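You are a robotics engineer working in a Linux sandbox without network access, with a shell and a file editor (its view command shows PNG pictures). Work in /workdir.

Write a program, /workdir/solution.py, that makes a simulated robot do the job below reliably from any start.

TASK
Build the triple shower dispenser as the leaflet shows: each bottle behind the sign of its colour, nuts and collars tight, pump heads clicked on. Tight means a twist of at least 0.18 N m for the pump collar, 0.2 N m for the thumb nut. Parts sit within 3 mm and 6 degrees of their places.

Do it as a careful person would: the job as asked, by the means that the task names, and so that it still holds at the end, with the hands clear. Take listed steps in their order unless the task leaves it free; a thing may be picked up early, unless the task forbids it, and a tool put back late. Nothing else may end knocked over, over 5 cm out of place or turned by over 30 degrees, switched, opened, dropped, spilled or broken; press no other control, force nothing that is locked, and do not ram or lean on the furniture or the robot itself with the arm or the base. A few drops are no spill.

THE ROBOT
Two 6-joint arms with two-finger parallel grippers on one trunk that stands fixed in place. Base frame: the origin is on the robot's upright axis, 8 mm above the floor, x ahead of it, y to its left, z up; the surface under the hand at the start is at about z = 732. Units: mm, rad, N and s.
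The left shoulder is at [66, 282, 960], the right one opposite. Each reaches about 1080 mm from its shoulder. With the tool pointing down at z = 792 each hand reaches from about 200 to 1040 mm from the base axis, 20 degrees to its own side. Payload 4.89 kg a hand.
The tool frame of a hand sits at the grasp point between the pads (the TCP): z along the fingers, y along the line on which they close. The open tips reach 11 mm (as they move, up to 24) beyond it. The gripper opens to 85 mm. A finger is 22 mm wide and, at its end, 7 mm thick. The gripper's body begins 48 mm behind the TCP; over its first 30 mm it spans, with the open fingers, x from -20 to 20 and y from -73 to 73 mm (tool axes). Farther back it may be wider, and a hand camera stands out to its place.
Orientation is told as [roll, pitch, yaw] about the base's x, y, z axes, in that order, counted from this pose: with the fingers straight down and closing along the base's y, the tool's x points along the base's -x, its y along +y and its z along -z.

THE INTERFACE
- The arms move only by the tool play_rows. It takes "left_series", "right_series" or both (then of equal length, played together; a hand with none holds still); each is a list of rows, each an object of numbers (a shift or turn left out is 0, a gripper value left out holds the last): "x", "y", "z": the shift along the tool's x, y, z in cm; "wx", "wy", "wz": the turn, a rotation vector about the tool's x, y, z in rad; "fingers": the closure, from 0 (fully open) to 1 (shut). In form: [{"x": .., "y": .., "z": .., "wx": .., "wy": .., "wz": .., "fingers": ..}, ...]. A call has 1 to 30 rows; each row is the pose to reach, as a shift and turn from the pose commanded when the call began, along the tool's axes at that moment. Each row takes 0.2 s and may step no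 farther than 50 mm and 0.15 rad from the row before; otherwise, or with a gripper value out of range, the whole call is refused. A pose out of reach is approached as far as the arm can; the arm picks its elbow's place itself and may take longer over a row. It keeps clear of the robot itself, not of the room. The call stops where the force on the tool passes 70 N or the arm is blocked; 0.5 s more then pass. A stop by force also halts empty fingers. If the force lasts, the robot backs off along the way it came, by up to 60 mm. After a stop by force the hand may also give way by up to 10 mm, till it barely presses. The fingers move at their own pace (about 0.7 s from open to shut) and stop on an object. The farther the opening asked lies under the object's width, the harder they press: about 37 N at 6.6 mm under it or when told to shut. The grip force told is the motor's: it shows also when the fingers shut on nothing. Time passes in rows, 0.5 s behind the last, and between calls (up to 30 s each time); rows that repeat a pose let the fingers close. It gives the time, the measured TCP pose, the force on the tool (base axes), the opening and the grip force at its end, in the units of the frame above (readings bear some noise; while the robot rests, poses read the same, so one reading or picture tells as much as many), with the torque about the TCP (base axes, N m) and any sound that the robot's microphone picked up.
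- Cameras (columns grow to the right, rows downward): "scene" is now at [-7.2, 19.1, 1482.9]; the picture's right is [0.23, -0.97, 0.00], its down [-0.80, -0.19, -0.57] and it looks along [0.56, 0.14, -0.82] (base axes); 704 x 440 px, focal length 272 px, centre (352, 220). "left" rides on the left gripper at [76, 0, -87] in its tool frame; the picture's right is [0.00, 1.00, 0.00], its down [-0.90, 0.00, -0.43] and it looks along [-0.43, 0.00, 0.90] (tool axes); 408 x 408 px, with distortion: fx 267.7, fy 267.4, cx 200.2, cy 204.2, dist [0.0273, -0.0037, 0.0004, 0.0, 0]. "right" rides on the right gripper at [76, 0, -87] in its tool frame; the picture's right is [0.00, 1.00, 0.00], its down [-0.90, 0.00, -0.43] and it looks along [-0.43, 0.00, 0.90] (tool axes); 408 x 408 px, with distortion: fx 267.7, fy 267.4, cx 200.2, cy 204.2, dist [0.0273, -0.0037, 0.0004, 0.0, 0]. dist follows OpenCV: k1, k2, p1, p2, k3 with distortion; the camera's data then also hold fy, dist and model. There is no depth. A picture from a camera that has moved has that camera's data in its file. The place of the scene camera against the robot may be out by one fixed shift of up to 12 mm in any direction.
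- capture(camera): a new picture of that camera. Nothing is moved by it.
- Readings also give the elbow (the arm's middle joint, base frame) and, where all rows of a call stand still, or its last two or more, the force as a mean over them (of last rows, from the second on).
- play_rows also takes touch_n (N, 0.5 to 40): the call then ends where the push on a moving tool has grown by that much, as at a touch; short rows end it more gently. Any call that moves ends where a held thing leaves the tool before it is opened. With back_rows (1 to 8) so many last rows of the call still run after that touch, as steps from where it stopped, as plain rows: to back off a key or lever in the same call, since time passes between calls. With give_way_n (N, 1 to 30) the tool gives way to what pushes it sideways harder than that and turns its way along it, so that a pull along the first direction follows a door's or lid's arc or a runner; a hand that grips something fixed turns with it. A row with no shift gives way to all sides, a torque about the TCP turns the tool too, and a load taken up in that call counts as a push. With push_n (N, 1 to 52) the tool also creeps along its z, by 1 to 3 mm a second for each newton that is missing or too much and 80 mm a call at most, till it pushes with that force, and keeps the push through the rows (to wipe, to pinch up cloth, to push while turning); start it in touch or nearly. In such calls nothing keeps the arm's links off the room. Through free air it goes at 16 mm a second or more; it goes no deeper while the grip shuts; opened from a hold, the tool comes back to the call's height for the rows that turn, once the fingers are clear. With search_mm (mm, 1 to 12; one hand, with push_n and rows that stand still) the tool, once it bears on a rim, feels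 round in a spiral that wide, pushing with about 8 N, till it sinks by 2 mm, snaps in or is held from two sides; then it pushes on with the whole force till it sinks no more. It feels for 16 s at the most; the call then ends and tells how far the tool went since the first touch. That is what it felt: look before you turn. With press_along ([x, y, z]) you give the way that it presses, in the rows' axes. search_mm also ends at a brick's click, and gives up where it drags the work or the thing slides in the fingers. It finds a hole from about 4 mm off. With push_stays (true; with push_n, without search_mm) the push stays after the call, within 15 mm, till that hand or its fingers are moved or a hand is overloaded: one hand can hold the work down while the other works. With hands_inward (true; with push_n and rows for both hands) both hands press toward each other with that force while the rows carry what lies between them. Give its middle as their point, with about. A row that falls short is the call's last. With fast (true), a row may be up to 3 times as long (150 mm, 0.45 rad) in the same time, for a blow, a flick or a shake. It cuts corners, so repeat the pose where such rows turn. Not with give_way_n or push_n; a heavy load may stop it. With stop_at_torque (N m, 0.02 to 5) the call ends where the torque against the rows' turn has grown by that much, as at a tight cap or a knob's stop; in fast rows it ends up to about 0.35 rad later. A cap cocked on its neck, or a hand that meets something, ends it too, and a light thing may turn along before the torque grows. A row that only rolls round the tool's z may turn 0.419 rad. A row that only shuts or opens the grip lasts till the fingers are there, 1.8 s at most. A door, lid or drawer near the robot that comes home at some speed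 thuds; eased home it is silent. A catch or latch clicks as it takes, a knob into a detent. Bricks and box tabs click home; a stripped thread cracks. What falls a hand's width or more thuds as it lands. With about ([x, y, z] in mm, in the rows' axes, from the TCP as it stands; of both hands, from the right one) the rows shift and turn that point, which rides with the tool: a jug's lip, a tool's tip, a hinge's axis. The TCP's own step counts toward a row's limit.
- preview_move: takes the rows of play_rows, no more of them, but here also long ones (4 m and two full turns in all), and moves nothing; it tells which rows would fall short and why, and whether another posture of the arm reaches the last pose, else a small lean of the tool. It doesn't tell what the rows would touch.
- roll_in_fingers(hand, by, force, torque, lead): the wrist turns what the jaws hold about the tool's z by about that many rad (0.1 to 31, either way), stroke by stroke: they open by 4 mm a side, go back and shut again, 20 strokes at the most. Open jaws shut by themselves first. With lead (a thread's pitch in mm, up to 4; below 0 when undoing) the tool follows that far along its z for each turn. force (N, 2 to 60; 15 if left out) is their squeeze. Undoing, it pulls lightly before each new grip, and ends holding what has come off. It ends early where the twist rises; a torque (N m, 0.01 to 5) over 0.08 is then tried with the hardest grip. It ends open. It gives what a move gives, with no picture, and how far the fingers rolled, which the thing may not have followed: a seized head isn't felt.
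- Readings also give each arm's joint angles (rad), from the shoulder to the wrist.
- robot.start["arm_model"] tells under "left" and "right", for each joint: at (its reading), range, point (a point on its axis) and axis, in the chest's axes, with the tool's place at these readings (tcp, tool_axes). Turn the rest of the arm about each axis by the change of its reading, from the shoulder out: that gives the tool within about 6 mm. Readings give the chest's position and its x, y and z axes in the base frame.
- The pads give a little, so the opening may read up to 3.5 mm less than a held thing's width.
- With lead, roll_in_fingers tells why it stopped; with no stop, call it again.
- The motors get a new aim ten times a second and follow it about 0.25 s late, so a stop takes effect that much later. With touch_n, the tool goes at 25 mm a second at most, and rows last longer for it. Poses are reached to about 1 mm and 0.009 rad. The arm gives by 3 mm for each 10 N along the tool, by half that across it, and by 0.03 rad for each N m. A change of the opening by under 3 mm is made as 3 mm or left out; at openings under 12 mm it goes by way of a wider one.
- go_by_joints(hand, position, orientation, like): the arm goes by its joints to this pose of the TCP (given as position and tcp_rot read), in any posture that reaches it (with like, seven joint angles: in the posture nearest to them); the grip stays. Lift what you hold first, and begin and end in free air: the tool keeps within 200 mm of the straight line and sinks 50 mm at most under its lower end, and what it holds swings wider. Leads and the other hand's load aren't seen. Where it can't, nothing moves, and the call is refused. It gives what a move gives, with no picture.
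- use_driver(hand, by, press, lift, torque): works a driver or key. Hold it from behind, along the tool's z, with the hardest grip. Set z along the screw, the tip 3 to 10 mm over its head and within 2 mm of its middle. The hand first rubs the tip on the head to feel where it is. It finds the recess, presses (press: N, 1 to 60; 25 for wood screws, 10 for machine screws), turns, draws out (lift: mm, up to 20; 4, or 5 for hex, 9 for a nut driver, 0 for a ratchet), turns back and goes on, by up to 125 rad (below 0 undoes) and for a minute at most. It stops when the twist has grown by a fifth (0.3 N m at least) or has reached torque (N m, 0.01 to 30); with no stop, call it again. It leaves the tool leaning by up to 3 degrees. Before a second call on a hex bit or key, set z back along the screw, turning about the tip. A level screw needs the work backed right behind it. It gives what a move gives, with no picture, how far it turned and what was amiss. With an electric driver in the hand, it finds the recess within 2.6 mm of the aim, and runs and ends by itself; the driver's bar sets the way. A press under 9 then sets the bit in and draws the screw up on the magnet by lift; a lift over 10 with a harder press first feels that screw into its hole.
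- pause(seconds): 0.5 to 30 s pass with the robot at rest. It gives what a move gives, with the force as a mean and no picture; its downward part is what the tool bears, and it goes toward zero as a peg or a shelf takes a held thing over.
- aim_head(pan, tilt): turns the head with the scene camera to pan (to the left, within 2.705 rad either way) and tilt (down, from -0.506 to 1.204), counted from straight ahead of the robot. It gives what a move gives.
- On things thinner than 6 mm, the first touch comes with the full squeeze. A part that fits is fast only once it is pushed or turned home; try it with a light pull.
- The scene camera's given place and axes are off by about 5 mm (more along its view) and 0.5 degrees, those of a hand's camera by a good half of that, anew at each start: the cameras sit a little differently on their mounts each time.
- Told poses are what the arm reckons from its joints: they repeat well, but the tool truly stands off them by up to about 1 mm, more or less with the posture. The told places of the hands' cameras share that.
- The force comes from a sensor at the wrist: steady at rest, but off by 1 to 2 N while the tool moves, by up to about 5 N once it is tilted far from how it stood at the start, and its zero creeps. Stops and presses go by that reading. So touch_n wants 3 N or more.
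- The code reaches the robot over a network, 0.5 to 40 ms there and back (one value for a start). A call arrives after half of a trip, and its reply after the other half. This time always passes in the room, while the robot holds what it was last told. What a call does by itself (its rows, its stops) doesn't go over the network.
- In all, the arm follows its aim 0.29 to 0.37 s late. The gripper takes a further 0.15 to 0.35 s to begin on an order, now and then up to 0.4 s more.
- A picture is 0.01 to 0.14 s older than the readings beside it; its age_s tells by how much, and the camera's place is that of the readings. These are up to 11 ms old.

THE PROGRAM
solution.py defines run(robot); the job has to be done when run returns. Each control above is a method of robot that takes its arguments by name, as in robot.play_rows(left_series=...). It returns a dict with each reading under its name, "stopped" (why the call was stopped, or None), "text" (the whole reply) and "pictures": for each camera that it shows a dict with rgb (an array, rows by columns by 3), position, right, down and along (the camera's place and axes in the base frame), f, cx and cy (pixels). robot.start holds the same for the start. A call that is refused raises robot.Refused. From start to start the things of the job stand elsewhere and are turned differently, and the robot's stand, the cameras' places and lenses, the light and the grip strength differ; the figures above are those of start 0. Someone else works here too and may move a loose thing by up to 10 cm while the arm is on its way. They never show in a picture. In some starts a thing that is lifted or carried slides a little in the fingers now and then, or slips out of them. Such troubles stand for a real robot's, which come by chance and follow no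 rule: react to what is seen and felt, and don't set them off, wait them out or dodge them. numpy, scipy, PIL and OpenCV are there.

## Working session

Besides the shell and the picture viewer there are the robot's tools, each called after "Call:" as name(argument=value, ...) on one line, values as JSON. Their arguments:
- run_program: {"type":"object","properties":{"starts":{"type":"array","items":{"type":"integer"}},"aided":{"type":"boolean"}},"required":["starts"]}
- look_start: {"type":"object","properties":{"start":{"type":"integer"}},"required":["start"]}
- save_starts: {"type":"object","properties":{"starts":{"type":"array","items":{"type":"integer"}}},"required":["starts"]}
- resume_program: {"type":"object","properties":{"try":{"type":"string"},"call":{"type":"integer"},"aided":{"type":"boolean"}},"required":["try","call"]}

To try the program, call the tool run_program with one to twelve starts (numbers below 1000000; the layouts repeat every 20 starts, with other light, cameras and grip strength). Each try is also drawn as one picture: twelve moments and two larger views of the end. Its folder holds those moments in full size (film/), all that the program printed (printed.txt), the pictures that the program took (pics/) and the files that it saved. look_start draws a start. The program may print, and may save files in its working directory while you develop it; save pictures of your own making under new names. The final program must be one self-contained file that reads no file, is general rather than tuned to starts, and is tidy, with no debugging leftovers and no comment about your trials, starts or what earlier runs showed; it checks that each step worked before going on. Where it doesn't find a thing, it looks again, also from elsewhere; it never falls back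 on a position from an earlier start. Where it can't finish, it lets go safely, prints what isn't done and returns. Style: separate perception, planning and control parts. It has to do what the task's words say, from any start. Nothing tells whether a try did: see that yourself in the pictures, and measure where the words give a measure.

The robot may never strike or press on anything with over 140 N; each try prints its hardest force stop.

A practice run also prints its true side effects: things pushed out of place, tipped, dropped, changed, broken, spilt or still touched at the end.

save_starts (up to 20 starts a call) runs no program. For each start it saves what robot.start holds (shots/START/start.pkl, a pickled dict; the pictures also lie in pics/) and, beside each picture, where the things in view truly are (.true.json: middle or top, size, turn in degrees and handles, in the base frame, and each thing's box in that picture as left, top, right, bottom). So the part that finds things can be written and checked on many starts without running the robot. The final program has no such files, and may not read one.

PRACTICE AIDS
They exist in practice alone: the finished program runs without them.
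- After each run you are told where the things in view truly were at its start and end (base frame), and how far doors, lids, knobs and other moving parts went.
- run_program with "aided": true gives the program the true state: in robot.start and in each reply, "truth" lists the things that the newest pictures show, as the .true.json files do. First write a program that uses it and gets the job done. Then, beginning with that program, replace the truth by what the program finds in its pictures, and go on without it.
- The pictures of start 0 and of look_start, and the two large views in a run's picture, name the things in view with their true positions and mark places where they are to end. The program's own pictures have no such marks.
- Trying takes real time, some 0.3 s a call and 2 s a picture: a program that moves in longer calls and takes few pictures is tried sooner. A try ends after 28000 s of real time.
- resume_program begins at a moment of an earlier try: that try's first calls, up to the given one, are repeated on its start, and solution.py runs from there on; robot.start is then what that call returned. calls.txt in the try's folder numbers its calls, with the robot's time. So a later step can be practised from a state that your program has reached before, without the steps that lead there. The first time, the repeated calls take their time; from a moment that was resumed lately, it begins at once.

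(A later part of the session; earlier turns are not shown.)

```bash
cd /workdir && ls . src dev && wc -l src/*.py && cat dev/build.sh && cat src/10_geometry.py
```

```text
.:
dev
pics
runs
shots
solution.py
src
start0
tmp

dev:
base0.py
build.sh
e1.py
e2.py
e3.py
e4.py
e5.py
e6.py
e7.py
e8.py
e8a.py
lib.py
meas.py
mkstate.py
mont.py
show.py
tcal.py
tdet.py
tmpmodel.py

src:
10_geometry.py
20_models.py
30_vision.py
40_search.py
50_reach.py
60_plan.py
70_arm.py
  160 src/10_geometry.py
  141 src/20_models.py
  197 src/30_vision.py
  170 src/40_search.py
   80 src/50_reach.py
  109 src/60_plan.py
   88 src/70_arm.py
  945 total
#!/bin/bash
# usage: dev/build.sh [extra dev files]  -> solution.py
cd /workdir; cat src/*.py "$@" > solution.py; python3 -m pyflakes solution.py 2>/dev/null || python3 -m py_compile solution.py; rm -rf __pycache__
import copy
import functools
import itertools

import cv2
import numpy as np
from scipy.spatial import ConvexHull
from scipy.spatial.transform import Rotation

# =============================================================================
# GEOMETRY: poses are 4 x 4 matrices, lengths are in mm
# =============================================================================
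PI = np.pi
UP = np.array([0.0, 0.0, 1.0])
SIDES = ("left", "right")


def pose(position=(0, 0, 0), axes=None):
    frame = np.eye(4)
    frame[:3, 3] = position
    if axes is not None:
        frame[:3, :3] = axes
    return frame


def shift(x=0.0, y=0.0, z=0.0):
    return pose((x, y, z))


def turn(axis, angle):
    """A turn about the x (0), y (1) or z (2) axis."""
    frame = np.eye(4)
    i, j = (axis + 1) % 3, (axis + 2) % 3
    frame[i, i] = frame[j, j] = np.cos(angle)
    frame[j, i], frame[i, j] = np.sin(angle), -np.sin(angle)
    return frame


def inverse(frame):
    return pose(-frame[:3, :3].T @ frame[:3, 3], frame[:3, :3].T)


def apply(frame, points):
    return np.asarray(points, float) @ frame[:3, :3].T + frame[:3, 3]


def nudged(frame, move=(0, 0, 0), spin=(0, 0, 0), about=None):
    """The frame after a shift and a turn (about its origin or a point) in base axes."""
    axes = Rotation.from_rotvec(spin).as_matrix()
    about = frame[:3, 3] if about is None else np.asarray(about, float)
    return pose(about + axes @ (frame[:3, 3] - about) + move, axes @ frame[:3, :3])


def difference(start, end):
    """The shift and the rotation vector, in base axes, that lead from one frame to another."""
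    return end[:3, 3] - start[:3, 3], Rotation.from_matrix(end[:3, :3] @ start[:3, :3].T).as_rotvec()


def length(vector):
    return np.linalg.norm(vector, axis=-1)


def unit(vector):
    return vector / np.maximum(length(vector), 1e-9)[..., None]


def wrap(angle):
    return (angle + PI) % (2 * PI) - PI


def bearing(vector):
    return np.arctan2(vector[1], vector[0])


def ring(radius, z, x=0.0, y=0.0, count=28):
    angles = np.arange(count) * 2 * PI / count
    return np.column_stack([x + radius * np.cos(angles), y + radius * np.sin(angles), np.full(count, z, float)])


def rectangle(half_x, half_y, z, x=0.0, y=0.0, rounding=0.0):
    points = []
    for quarter, (sx, sy) in enumerate(((1, 1), (-1, 1), (-1, -1), (1, -1))):
        for angle in (quarter + np.linspace(0, 1, 5 if rounding else 1)) * PI / 2:
            points.append((x + sx * (half_x - rounding) + rounding * np.cos(angle),
                           y + sy * (half_y - rounding) + rounding * np.sin(angle), z))
    return np.array(points)


def block(half_x, half_y, low, high, x=0.0, y=0.0, rounding=0.0):
    return np.vstack([rectangle(half_x, half_y, z, x, y, rounding) for z in (low, high)])


def lathe(*profile, x=0.0, y=0.0):
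    """The corners of an upright round body, from (radius, height) pairs."""
    return np.vstack([ring(radius, z, x, y) for radius, z in profile])


def rod(start, end, radius):
    start, end = np.array(start, float), np.array(end, float)
    axes = Rotation.align_vectors([unit(end - start)], [UP])[0].as_matrix()
    return np.vstack([ring(radius, 0, count=16) @ axes.T + point for point in (start, end)])


class Shape:
    """A union of convex solids, with sample points on every edge that a camera could see.

    Marks are closed lines on level faces, such as the rims of holes, each with the sign of its face's normal.
    """

    def __init__(self, solids, marks=(), step=2.0):
        self.solids = solids
        self.corners = np.vstack(solids)
        self.middle = (self.corners.min(0) + self.corners.max(0)) / 2
        self.half = np.ptp(self.corners, axis=0) / 2
        self.radius = length(self.corners - self.middle).max()
        planes, edges = [], []
        for index, corners in enumerate(solids):
            hull = ConvexHull(corners)
            planes.append(np.unique(hull.equations.round(5), axis=0))
            normals = hull.equations[:, :3]
            for face, corner in itertools.product(range(len(normals)), range(3)):
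                other = hull.neighbors[face, corner]
                if other > face and normals[face] @ normals[other] < 0.99999:
                    start, end = corners[np.delete(hull.simplices[face], corner)]
                    edges.append((start, end, normals[face], normals[other], index))
        for line, sign in marks:
            edges += [(start, end, sign * UP, sign * UP, -1) for start, end in zip(line, np.roll(line, 1, 0))]
        self.planes = np.vstack(planes).astype(np.float32)
        self.first_plane = np.cumsum([0] + [len(p) for p in planes[:-1]])
        rows = []
        for start, end, normal_a, normal_b, index in edges:
            size = length(end - start)
            count = max(1, round(size / step))
            rows += [np.r_[start + (end - start) * (i + 0.5) / count, (end - start) / size, normal_a, normal_b,
                           size / count, index] for i in range(count)]
        rows = np.array(rows)
        inside = self.depths(rows[:, :3]) < 0.02
        inside[np.arange(len(rows)), rows[:, 13].astype(int)] = False
        rows = rows[~inside.any(1) | (rows[:, 13] < 0)]
        self.points, self.tangents, self.normal_a, self.normal_b = np.split(rows[:, :12], 4, axis=1)
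        self.sizes, self.owner = rows[:, 12], rows[:, 13].astype(int)
        self.sharp = ((self.normal_a * self.normal_b).sum(1) < 0.45) | (self.owner < 0)
        points = np.vstack([self.corners, self.points])
        self.sparse = points[np.unique((points / 4).round(), axis=0, return_index=True)[1]]

    def depths(self, points):
        """How far each point lies outside each solid (below zero: inside)."""
        return np.maximum.reduceat(points @ self.planes[:, :3].T + self.planes[:, 3], self.first_plane, axis=1)

    def hides(self, eye, points, margin=-0.05):
        """Whether the shape, grown by the margin, stands between the eye and each point."""
        at_eye = (self.planes[:, :3] @ eye + self.planes[:, 3] - margin).astype(np.float32)
        slope = (points - eye).astype(np.float32) @ self.planes[:, :3].T
        slope[slope == 0] = 1e-9
        crossing = -at_eye / slope
        enters = np.maximum.reduceat(np.where(slope < 0, crossing, 0), self.first_plane, axis=1)
        leaves = np.minimum.reduceat(np.where(slope > 0, crossing, 1), self.first_plane, axis=1)
        return (enters < leaves).any(1)
```

```bash
cd /workdir && cat src/20_models.py
```

```text
# =============================================================================
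# MODELS: the kit's parts at their nominal size (the true size is measured), and the gripper
# =============================================================================
# The stand's frame lies on the table under its middle; its front, with the signs, is toward -y.
PLATE, PITCH, ROW_Y, TRAY_Y, SIGN_Y = 10.0, 66.0, 34.0, -26.2, -62.0
POST_X, POST_SHOULDER, POST_TOP = 122.0, 103.0, 123.5
FENCE_TOP, SLOT_TOP, POCKET_TOP = 11.5, 18.2, 33.1
BOTTLE_TOP, BAR_TOP, FLANGE, INSERT_TOP = 118.0, 5.0, 100.7, 134.0
COLOUR_ORDER = ("blue", "yellow", "green")


def stand_shape():
    solids = [block(140, 71.8, 0, 8.2), block(103.8, 18.8, 7, FENCE_TOP, y=TRAY_Y)]
    marks = [(rectangle(102.2, 17.3, FENCE_TOP, y=TRAY_Y), 1)]
    for x in (-PITCH, 0, PITCH):
        solids += [block(30, 30, 7, POCKET_TOP, x, ROW_Y), block(28.6, 5.6, 7, SLOT_TOP, x, SIGN_Y)]
        marks += [(rectangle(26.7, 26.7, POCKET_TOP, x, ROW_Y), 1), (rectangle(26.1, 3.1, SLOT_TOP, x, SIGN_Y), 1)]
    for x in (-POST_X, POST_X):
        solids += [lathe((7.25, 7), (7.25, POST_SHOULDER), x=x, y=ROW_Y),
                   lathe((3.6, POST_SHOULDER - 1), (3.6, POST_TOP), x=x, y=ROW_Y)]
    return Shape(solids, marks, 3.0)


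def bottle_shape():
    body = [rectangle(half, half, z, rounding=rounding) for half, z, rounding in
            ((22.5, 0, 5.8), (24.7, 2.2, 8), (24.7, 84, 8), (22.9, 87.1, 6.5), (19.5, 88.5, 2))]
    return Shape([np.vstack(body), lathe((12.3, 87), (12.3, BOTTLE_TOP - 0.2))], [(ring(9.2, BOTTLE_TOP - 0.2), 1)])


def bar_shape():
    holes = [(15.1, x) for x in (-PITCH, 0, PITCH)] + [(4.7, x) for x in (-POST_X, POST_X)]
    return Shape([block(137.9, 21.7, 0, BAR_TOP)],
                 [(ring(radius, z, x), sign) for radius, x in holes for z, sign in ((BAR_TOP, 1), (0, -1))])


SHAPES = {
    "stand": stand_shape(),
    "bottle": bottle_shape(),
    "bar": bar_shape(),
    "tray": Shape([np.vstack([rectangle(99.7, 15.9, 20, rounding=5), rectangle(99, 15, 0, rounding=5)])],
                  [(rectangle(96.9, 13.1, 20, rounding=2), 1)]),
    "sign": Shape([block(24.9, 2, 0, 28)], step=1.0),
    "nut": Shape([lathe((13, 5), (13, 16)), lathe((8, 0), (8, 6))], [(ring(4.15, 16), 1), (ring(4.15, 0), -1)], 1.0),
    "collar": Shape([lathe((15.9, 0), (15.9, 17))], [(ring(7.85, 17), 1), (ring(13, 0), -1)], 1.0),
    "insert": Shape([lathe((12.05, FLANGE), (12.05, FLANGE + 2)), lathe((7.65, FLANGE + 1), (7.65, 116)),
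                     lathe((3.95, 115), (3.95, INSERT_TOP)), lathe((2.3, 64), (7, 73), (7, FLANGE + 1)),
                     lathe((2.3, 0), (2.3, 65))], step=1.5),
    "head": Shape([lathe((11.8, 15.5), (11.8, 22.5), (10.8, 23.5)), lathe((9.2, 0), (9.2, 17)),
                   rod((0, -8, 18.4), (0, -46.4, 18.4), 3.1), rod((0, -44.9, 18.9), (0, -51, 11.6), 3.1)], step=1.0),
    "rack": Shape([block(89, 17, 97.7, 109.2), block(89, 32, 0, 5.8), block(4, 17, 5, 99, -85), block(4, 17, 5, 99, 85)]),
    "holder": Shape([block(100, 20, 0, 5.5), block(100, 3.2, 4, 13, y=5.9), block(100, 3.2, 4, 13, y=-5.9)]),
    "board": Shape([block(85, 33, 0, 10)]),
    "leaflet": Shape([np.vstack([rectangle(212, 2, 0), rectangle(212, 2, 272, y=140)])], step=8.0),
}


class Thing:
    """A part or a fixture at its place."""

    def __init__(self, kind, frame, scale, colour=None, shape=None):
        self.kind, self.frame, self.scale, self.colour = kind, frame, scale, colour
        self.shape = shape or SHAPES[kind]

    def __str__(self):
        return f"{self.colour} {self.kind}" if self.colour in COLOUR_ORDER else self.kind

    def at(self, frame):
        return Thing(self.kind, frame, self.scale, self.colour, self.shape)

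    @property
    def position(self):
        return self.frame[:3, 3]

    @property
    def pivot(self):
        return self.to_base(self.shape.middle)

    @property
    def heights(self):
        """The heights of the lowest and the highest point."""
        heights = self.shape.corners @ self.frame[2, :3] * self.scale + self.frame[2, 3]
        return heights.min(), heights.max()

    def to_base(self, points):
        return apply(self.frame, np.asarray(points) * self.scale)

    def to_local(self, points):
        return apply(inverse(self.frame), points) / self.scale

    def place(self, x=0.0, y=0.0, z=0.0):
        """The frame at a point of the model."""
        return self.frame @ pose(np.array([x, y, z]) * self.scale)

    def distance_to(self, points, cap=20.0):
        """The least distance to the points (below zero: one lies inside), where it is less than the cap."""
        local = self.to_local(points)
        local = local[(abs(local - self.shape.middle) < self.shape.half + cap).all(1)]
        return min(cap, self.shape.depths(local).min() * self.scale) if len(local) else cap

    def gap(self, other, cap=20.0):
        beyond = np.maximum(abs(self.to_local(other.pivot) - self.shape.middle) - self.shape.half, 0)
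        if length(beyond) * self.scale > other.shape.radius * other.scale + cap:
            return cap
        return min(a.distance_to(b.to_base(b.shape.sparse), cap) for a, b in ((self, other), (other, self)))

    def hides(self, eye, points):
        sight, to_middle = unit(points - eye), self.pivot - eye
        near = length(np.cross(sight, to_middle)) < self.shape.radius * self.scale
        if near.any():
            near[near] = self.shape.hides(self.to_local(eye), self.to_local((points - 1.5 * sight)[near]), 0.3)
        return near


def tip_depth(opening):
    """How far the finger tips reach beyond the TCP."""
    return np.sqrt(57.2 ** 2 - (opening / 2 - 5.6) ** 2) - 32.7


def fingers_and_palm(opening):
    """Convex solids in the tool frame."""
    half, tip = opening / 2, tip_depth(opening)
    finger = [block(11, 3.7, tip - 37, tip, y=half + 3.7),
              block(7.5, 3, tip - 40, tip - 6, y=half + 10),
              np.vstack([block(19.5, 6, tip - 48, tip - 38, y=half + 7.3), block(19.5, 6, -82, -76, y=12.7)]),
              np.vstack([block(14, 12, tip - 56, tip - 43, y=half + 20),
                         block(14, 12, -74 - 0.4 * half, -62 - 0.4 * half, y=50 + 0.2 * half)])]
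    palm = np.vstack([rectangle(15, 21, -48), rectangle(17, 42, -78)])
    return finger + [corners * (1, -1, 1) for corners in finger] + [palm]


@functools.cache
def hand_shape(opening):
    wrist = [block(17, 42, -101, -77), np.vstack([ring(42, z, count=12) for z in (-290, -100)])]
    camera = np.vstack([block(17, 16, -113, -83, x=76), block(4, 8, -124, -112, x=36)])
    return Shape(fingers_and_palm(opening) + wrist + [camera, block(12, 19, -118, -83, x=-41)], step=5.0)


def hand(tool, opening):
    return Thing("hand", tool, 1.0, shape=hand_shape(2 * round(opening / 2)))
```

```bash
cd /workdir && cat src/30_vision.py src/40_search.py
```

```text
# =============================================================================
# PERCEPTION: the models' edges are matched with edges in the hand cameras' pictures
# =============================================================================
ON_TABLE = np.array([20, 20, 0, 0, 0, 0.5])
UPRIGHT = np.array([20, 20, 10, 0, 0, 0.5])
ANY_WAY = np.array([20, 20, 10, 0.3, 0.3, 0.5])
PAINTS = ("dark", "blue", "green", "yellow", "wood", "pale")


class Calibration:
    """How a hand's camera truly sits on its mount, and how far the hand stands off its told place."""

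    def __init__(self):
        self.mount, self.offset = np.eye(4), np.eye(4)


class View:
    """A picture from a hand camera, with the places of the camera and of its hand."""

    def __init__(self, picture, told_tool, opening, calibration):
        self.told_tool, self.opening, self.calibration = told_tool, opening, calibration
        self.rgb = np.asarray(picture["rgb"], np.float32)
        axes = np.column_stack([picture[key] for key in ("right", "down", "along")])
        self.told = pose(picture["position"], Rotation.from_matrix(axes).as_matrix())
        self.focal = np.array([picture["f"], picture.get("fy", picture["f"])])
        self.centre = np.array([picture["cx"], picture["cy"]])
        self.distortion = np.array(picture.get("dist", np.zeros(5)), float)
        self.mask_gripper()

    def mask_gripper(self):
        self.clear = np.zeros(self.rgb.shape[:2], np.uint8)
        self.clear[3:-3, 3:-3] = 1
        for corners in fingers_and_palm(self.opening):
            outline = cv2.convexHull(self.project(apply(self.tool, corners))[0].round().astype(np.int32))
            cv2.fillConvexPoly(self.clear, outline, 0)
            cv2.polylines(self.clear, [outline], True, 0, 5)
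        black = np.median(self.rgb[self.clear == 0], axis=0) + 3
        self.white = black / black.mean() * np.percentile(self.rgb[self.clear > 0].mean(1), 80)

    @property
    def camera(self):
        return self.calibration.offset @ self.told @ self.calibration.mount

    @property
    def tool(self):
        return self.calibration.offset @ self.told_tool

    @property
    def eye(self):
        return self.camera[:3, 3]

    def project(self, points):
        """Pixels and depths of points given in the base frame."""
        local = apply(inverse(self.camera), points)
        flat = local[..., :2] / np.maximum(local[..., 2:], 5.0)
        return self._distort(flat) * self.focal + self.centre, local[..., 2]

    def _distort(self, flat):
        k1, k2, p1, p2, k3 = self.distortion
        x, y = flat[..., 0], flat[..., 1]
        r2 = np.minimum(x * x + y * y, 2.0)
        radial = 1 + r2 * (k1 + r2 * (k2 + r2 * k3))
        return np.stack([x * radial + 2 * p1 * x * y + p2 * (r2 + 2 * x * x),
                         y * radial + p1 * (r2 + 2 * y * y) + 2 * p2 * x * y], -1)

    def rays(self, pixels):
        seen = flat = (np.asarray(pixels, float) - self.centre) / self.focal
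        for _ in range(4):
            flat = flat + seen - self._distort(flat)
        return np.concatenate([flat, np.ones_like(flat[..., :1])], -1) @ self.camera[:3, :3].T

    def on_level(self, pixels, z):
        rays = self.rays(pixels)
        return self.eye + rays * (z - self.eye[2]) / np.minimum(rays[..., 2:], -1e-3)

    def sees(self, pixels):
        """Whether pixels lie in the picture and off the gripper."""
        columns = np.clip(pixels[..., 0].round().astype(int), 0, self.clear.shape[1] - 1)
        rows = np.clip(pixels[..., 1].round().astype(int), 0, self.clear.shape[0] - 1)
        return self.clear[rows, columns] > 0

    def paints(self, rgb):
        """How well colours of this picture suit each paint, from 0 to 1. The gripper gives the white balance."""
        red, green, blue = np.moveaxis(np.log((rgb + 3) / self.white), -1, 0)
        warm, gold, light = red - green, green - blue, (red + green + blue) / 3
        grey = ramp(np.hypot(warm, gold), 0.42, 0.27)
        return np.stack([grey * ramp(light, -0.3, -0.6),
                         ramp(warm + gold, -0.2, -0.4) * ramp(gold, 0, -0.1),
                         ramp(warm, -0.15, -0.3) * ramp(gold, -0.05, 0.1),
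                         ramp(warm + 2 * gold, 0.8, 1.2) * ramp(warm, -0.15, -0.05),
                         ramp(warm + gold, 0.25, 0.45) * ramp(warm, 0.02, 0.12),
                         grey * ramp(light, -0.9, -0.55)], -1)


def ramp(value, zero, one):
    return np.clip((value - zero) / (one - zero), 0, 1)


def sample(image, pixels):
    pixels = np.asarray(pixels, np.float32)
    return cv2.remap(image, pixels[..., 0], pixels[..., 1], cv2.INTER_LINEAR, borderMode=cv2.BORDER_REPLICATE)


class Outline:
    """The edge points of a thing that one view shows."""

    def __init__(self, thing, view, others=(), masked=True):
        shape, eye = thing.shape, thing.to_local(view.eye)
        sight = eye - shape.points
        front_a, front_b = (sight * shape.normal_a).sum(1) > 0, (sight * shape.normal_b).sum(1) > 0
        index = np.flatnonzero((front_a != front_b) | (shape.sharp & front_a))
        points = thing.to_base(shape.points[index])
        pixels, depth = view.project(points)
        keep = (depth > 20) & (view.sees(pixels) if masked else True)
        if keep.any():
            keep[keep] = ~shape.hides(eye, shape.points[index[keep]])
        for other in others:
            if other is not thing and keep.any():
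                keep[keep] = ~other.hides(view.eye, points[keep])
        index, points, pixels, depth = index[keep], points[keep], pixels[keep], depth[keep]
        axes = thing.frame[:3, :3]
        along = view.project(points + 0.5 * shape.tangents[index] @ axes.T)[0] - pixels
        normals = unit(along)[:, ::-1] * (1, -1)
        outward = view.project(points + 0.5 * (shape.normal_a + shape.normal_b)[index] @ axes.T)[0] - pixels
        self.normals = normals * np.where((normals * outward).sum(1) < 0, -1, 1)[:, None]
        self.index, self.points, self.pixels, self.depth = index, points, pixels, depth
        self.view, self.rim = view, (front_a != front_b)[index]
        self.sizes = 2 * length(along) * shape.sizes[index] * thing.scale

    def gradients(self):
        """How many pixels each point moves along its normal for a shift of 1 mm along each base axis."""
        flat = (self.pixels - self.view.centre) / self.view.focal
        local = np.column_stack([self.normals, -(self.normals * flat).sum(1)])
        return (local * self.view.focal[0] / self.depth[:, None]) @ self.view.camera[:3, :3].T

    def match(self, reach):
        """For each point the offset (pixels along its normal) and the strength of the best edge within reach."""
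        if not len(self.points):
            return np.zeros(0), np.zeros(0)
        steps = np.arange(-np.ceil(2 * reach) - 3, np.ceil(2 * reach) + 4) / 2
        line = self.pixels[:, None] + steps[:, None] * self.normals[:, None]
        aside = (self.normals[:, ::-1] * (1, -1))[:, None]
        colours = sum(sample(self.view.rgb, line + k * aside) for k in (-1, 0, 1)) / 3
        change = colours[:, 4:] - colours[:, :-4]
        grey = change.mean(2, keepdims=True)
        strength = length(grey + 2.0 * (change - grey)) / np.sqrt(3)
        before, here, after = strength[:, :-2], strength[:, 1:-1], strength[:, 2:]
        steps = steps[3:-3]
        worth = np.sqrt(here) * np.exp(-0.7 * (steps / reach) ** 2) * ((here >= before) & (here > after))
        best = np.arange(len(worth)), worth.argmax(1)
        bend = np.maximum(2 * here[best] - before[best] - after[best], 1e-6)
        offsets = steps[best[1]] + np.clip(0.25 * (after[best] - before[best]) / bend, -0.25, 0.25)
        return offsets, here[best] * (worth[best] > 0)

    def evidence(self, reach):
        """The offsets to the picture's edges, with a robust weight for each."""
        offsets, strength = self.match(reach)
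        trust = strength ** 2 / (strength ** 2 + 8.0 ** 2) / (1 + (offsets / (0.3 * reach)) ** 2)
        return offsets, trust * self.sizes * np.where(self.rim, 1.0, 0.5)


def fit(thing, views, freedom, others=(), reaches=(8, 5, 3, 2, 2), axes=None):
    """Moves a thing onto its edges in the views.

    The freedom tells how far it may be off, in mm and rad, along and about the given axes (else the base's).
    """
    axes = np.eye(3) if axes is None else axes
    freedom, moved = np.asarray(freedom, float), np.zeros(6)
    for reach in reaches:
        normal, pull = np.eye(6), -moved
        pivot = thing.pivot
        for view in views:
            outline = Outline(thing, view, others)
            offsets, weights = outline.evidence(reach)
            gradients = outline.gradients()
            rows = np.hstack([gradients @ axes, np.cross(outline.points - pivot, gradients) @ axes]) * freedom
            normal = normal + 0.5 * rows.T @ (rows * weights[:, None])
            pull = pull + 0.5 * rows.T @ (weights * offsets)
        step = np.linalg.solve(normal, pull)
        moved = moved + step
        step = step * freedom
        thing.frame = nudged(thing.frame, axes @ step[:3], axes @ step[3:], pivot)
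    return agreement(thing, views, others)


def agreement(thing, views, others=()):
    """The share of a thing's visible outline that lies on edges in the pictures."""
    found, total = 0.0, 10.0
    for view in views:
        outline = Outline(thing, view, others)
        offsets, strength = outline.match(2.5)
        sizes = outline.sizes * np.where(outline.rim, 1.0, 0.3)
        found += sizes @ (np.clip(strength / 6 - 0.3, 0, 1) * np.exp(-0.5 * (offsets / 0.9) ** 2))
        total += sizes.sum()
    return found / total


# =============================================================================
# PERCEPTION: searching the table, and calibrating the cameras
# =============================================================================
PAINT_OF = {"stand": "dark", "collar": "dark", "head": "dark", "nut": "yellow", "rack": "wood", "holder": "wood",
            "board": "wood", "tray": "pale", "bar": "pale", "insert": "pale", "leaflet": "pale"}
DIRECTIONS = 8


def paint_index(thing):
    return PAINTS.index(thing.colour or PAINT_OF[thing.kind])


def likeness(thing, views, others=()):
    """How well a thing's outline and paint agree with the views, from 0 to 1."""
    found, total = 0.0, 1e-6
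    for view in views:
        outline = Outline(thing, view, others)
        if outline.rim.any():
            inside = (outline.pixels - 2 * outline.normals)[outline.rim]
            found += outline.sizes[outline.rim] @ view.paints(sample(view.rgb, inside[None])[0])[:, paint_index(thing)]
            total += outline.sizes[outline.rim].sum()
    return agreement(thing, views, others) * ramp(found / total, 0.0, 0.5)


class Chart:
    """Maps of a part of the table at several heights: edges by direction, and paints, merged from several views."""

    def __init__(self, views, level, low, high, cell):
        self.views, self.level, self.low, self.cell = views, level, np.array(low, float), cell
        self.size = np.ceil((np.array(high) - low) / cell).astype(int)
        self.margin = round(120 / cell)
        self.features = [self._features(view) for view in views]
        self.layers = {}

    def _features(self, view):
        xs, ys = (self.low[i] + self.cell * np.arange(-self.margin, self.size[i] + self.margin) for i in (0, 1))
        points = np.stack(np.broadcast_arrays(xs, ys[:, None], self.level), -1)
        pixels, depth = view.project(points)
        rgb = sample(cv2.GaussianBlur(view.rgb, (0, 0), 0.7), pixels)
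        tone = np.log(rgb + 0.25 * view.white.astype(np.float32))
        tone = 2 * tone - tone.mean(2, keepdims=True)
        dx, dy = cv2.Sobel(tone, -1, 1, 0, scale=0.25), cv2.Sobel(tone, -1, 0, 1, scale=0.25)
        xx, xy, yy = ((a * b).mean(2) for a, b in ((dx, dx), (dx, dy), (dy, dy)))
        angles = np.arange(DIRECTIONS, dtype=np.float32) * 2 * PI / DIRECTIONS
        edges = ((xx - yy)[..., None] * np.cos(angles) + 2 * xy[..., None] * np.sin(angles))
        edges = np.maximum(edges / (xx + yy + 0.06 ** 2)[..., None], 0) ** 2
        edges = 0.5 * edges + 0.5 * cv2.dilate(edges, None)
        weight = cv2.erode((view.sees(pixels) & (depth > 30)).astype(np.uint8), None) * (
            (view.eye[2] - self.level) / length(points - view.eye) ** 2 * 400) ** 3
        return (np.dstack([edges, view.paints(rgb), np.ones_like(xx)]) * weight[..., None]).astype(np.float32)

    def layer(self, height):
        height = 6 * round(height / 6)
        if height not in self.layers:
            total = 0
            for view, features in zip(self.views, self.features):
                zoom = (view.eye[2] - self.level) / (view.eye[2] - self.level - height)
                offset = (view.eye[:2] - self.low) / self.cell * (1 - zoom) + self.margin
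                total = total + cv2.warpAffine(features, np.column_stack([np.eye(2) * zoom, offset]),
                                               self.size.tolist(), flags=cv2.INTER_LINEAR | cv2.WARP_INVERSE_MAP)
            maps = np.moveaxis(255 * total[..., :-1] / (total[..., -1:] + 0.002), -1, 0).astype(np.uint8)
            maps[:, [0, -1]] = maps[:, :, [0, -1]] = 0
            self.layers[height] = maps
        return self.layers[height]

    def probes(self, thing, count=60):
        """Points on the thing's outline as seen from above, with their normals and a point just inside each."""
        shape, axes = thing.shape, thing.frame[:3, :3]
        up_a, up_b = shape.normal_a @ axes[2] > 0.05, shape.normal_b @ axes[2] > 0.05
        index = np.flatnonzero(((up_a != up_b) | (shape.sharp & up_a)) & (abs(shape.tangents @ axes[2]) < 0.95))
        points = thing.to_base(shape.points[index])
        index = index[~shape.hides(thing.to_local(thing.pivot + 3000 * UP), shape.points[index])
                      & (points[:, 2] < self.level + 150)]
        edges = np.cumsum(shape.sizes[index])
        index = index[np.searchsorted(edges, (np.arange(count) * 0.618 % 1) * edges[-1])]
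        inside = shape.points[index] - 1.8 * (shape.normal_a + shape.normal_b)[index]
        normals = bearing((shape.tangents[index] @ axes.T).T) + PI / 2
        return thing.to_base(shape.points[index]), normals, thing.to_base(inside), shape.owner[index] >= 0

    def candidates(self, thing, count):
        """The likeliest places of a thing that keeps its height and tilt, but may be anywhere and turned any way."""
        points, normals, insides, solid = self.probes(thing)
        middle = thing.pivot
        extent = length((points - middle)[:, :2]).max()
        paint = DIRECTIONS + paint_index(thing)
        first = np.argmax(solid)
        painted = self.layer(insides[first, 2] - self.level)[paint] > 50
        found = []
        for yaw in np.linspace(0, 2 * PI, int(np.ceil(2 * PI * extent / (1.6 * self.cell))), endpoint=False):
            spin = turn(2, yaw)[:2, :2] / self.cell
            direction = np.round((normals + yaw) / PI * DIRECTIONS).astype(int) % DIRECTIONS

            def lookup(point, channel):
                column, row = np.clip(cells + np.round(spin @ (point - middle)[:2]).astype(int), 0, self.size - 1).T
                return self.layer(point[2] - self.level)[channel, row, column] / 255

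            cells = np.argwhere(painted & (self.layer(points[first, 2] - self.level)[direction[first]] > 25))[:, ::-1]
            cells = cells - np.round(spin @ (points[first] - middle)[:2]).astype(int)
            edge_sum, paint_sum = np.zeros((2, len(cells)))
            for i in range(len(points)):
                edge_sum += lookup(points[i], direction[i])
                paint_sum += lookup(insides[i], paint) if solid[i] else 0
                if i in (7, 19, len(points) - 1):
                    best = np.argsort(-edge_sum * (paint_sum + 1))[:{7: 1500, 19: 200}.get(i, 8 * count)]
                    cells, edge_sum, paint_sum = cells[best], edge_sum[best], paint_sum[best]
            scores = edge_sum / len(points) * np.sqrt(paint_sum / solid.sum())
            found.append(np.column_stack([scores, self.low + cells * self.cell, np.full(len(cells), yaw)]))
        found, places = np.vstack(found), []
        while len(found) and len(places) < count:
            score, x, y, yaw = found[found[:, 0].argmax()]
            places.append((score, nudged(thing.frame, (x - middle[0], y - middle[1], 0), yaw * UP, middle)))
            found = found[(length(found[:, 1:3] - (x, y)) > 12)]
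        return places


class Pads:
    """The edges of a hand's open finger pads, in a blend of several of its pictures that washes out the scene."""
    SHAPE = Shape([block(11, 3.5, -25, 11, y=y) for y in (-46.05, 46.05)], step=1.0)

    def __init__(self, views):
        self.view = copy.copy(views[0])
        self.view.rgb = np.percentile([view.rgb for view in views], 70, axis=0).astype(np.float32)

    def outline(self):
        outline = Outline(Thing("pads", self.view.tool, 1.0, shape=self.SHAPE), self.view, masked=False)
        x, y, z = self.SHAPE.points[outline.index].T
        outline.sizes = outline.sizes * (outline.rim & (abs(y) < 43) & (z > -22) & ((abs(x) < 8) | (z < 8)))
        return outline

    def rough_mount(self):
        """Tries all shifts of the camera for the one that has the pads' outline dark inside and light outside."""
        view = self.view
        view.calibration.mount = np.eye(4)
        outline = self.outline()
        points, normals = outline.points[outline.sizes > 0], outline.normals[outline.sizes > 0]
        shifts = np.array(list(itertools.product(np.arange(-10, 10.1, 0.8), repeat=3)))
        pixels = view.project(points - (shifts @ view.camera[:3, :3].T)[:, None])[0]
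        light = np.log(view.rgb.mean(2) + 5)
        contrast = np.minimum(sample(light, pixels + 2 * normals) - sample(light, pixels - 2 * normals), 0.8)
        view.calibration.mount = pose(shifts[contrast.sum(1).argmax()])


def calibrate(stand, views, pads, reaches):
    """Adjusts the stand's place and size, the cameras' mounts and the offset between the arms together."""
    freedom = np.r_[5, 5, 10, 0.1, 0.05, 1, 1, 1, np.tile([3, 3, 3, 0.007, 0.007, 0.007], 2)]
    hands = {pair.view.calibration: (sign, slice(first, first + 6)) for pair, sign, first in zip(pads, (1, -1), (8, 14))}
    for reach in reaches:
        normal, pull = np.eye(20), np.zeros(20)
        pull[5:8] = -pads[0].view.calibration.offset[:3, 3]
        for index, outline in enumerate([Outline(stand, view) for view in views] + [pair.outline() for pair in pads]):
            on_stand, view = index < len(views), outline.view
            offsets, weights = outline.evidence(reach if on_stand else min(reach, 3))
            gradients, axes, (sign, columns) = outline.gradients(), view.camera[:3, :3], hands[view.calibration]
            rows = np.zeros((len(offsets), 20))
            rows[:, columns] = -np.hstack([gradients @ axes, np.cross(outline.points - view.eye, gradients) @ axes])
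            if on_stand:
                levers = outline.points - stand.position
                rows[:, :8] = np.column_stack([gradients, np.cross(levers, gradients)[:, 2],
                                               (levers * gradients).sum(1), -sign * gradients])
            rows, weights = rows * freedom, weights * (1 if on_stand else 10)
            normal += rows.T @ (rows * weights[:, None])
            pull += rows.T @ (weights * offsets)
        step = np.linalg.solve(normal, pull) * freedom
        stand.frame = nudged(stand.frame, step[:3], step[3] * UP)
        stand.scale *= 1 + step[4]
        for calibration, (sign, columns) in hands.items():
            calibration.offset = nudged(calibration.offset, sign * step[5:8])
            calibration.mount = calibration.mount @ nudged(np.eye(4), *np.split(step[columns], 2))
```

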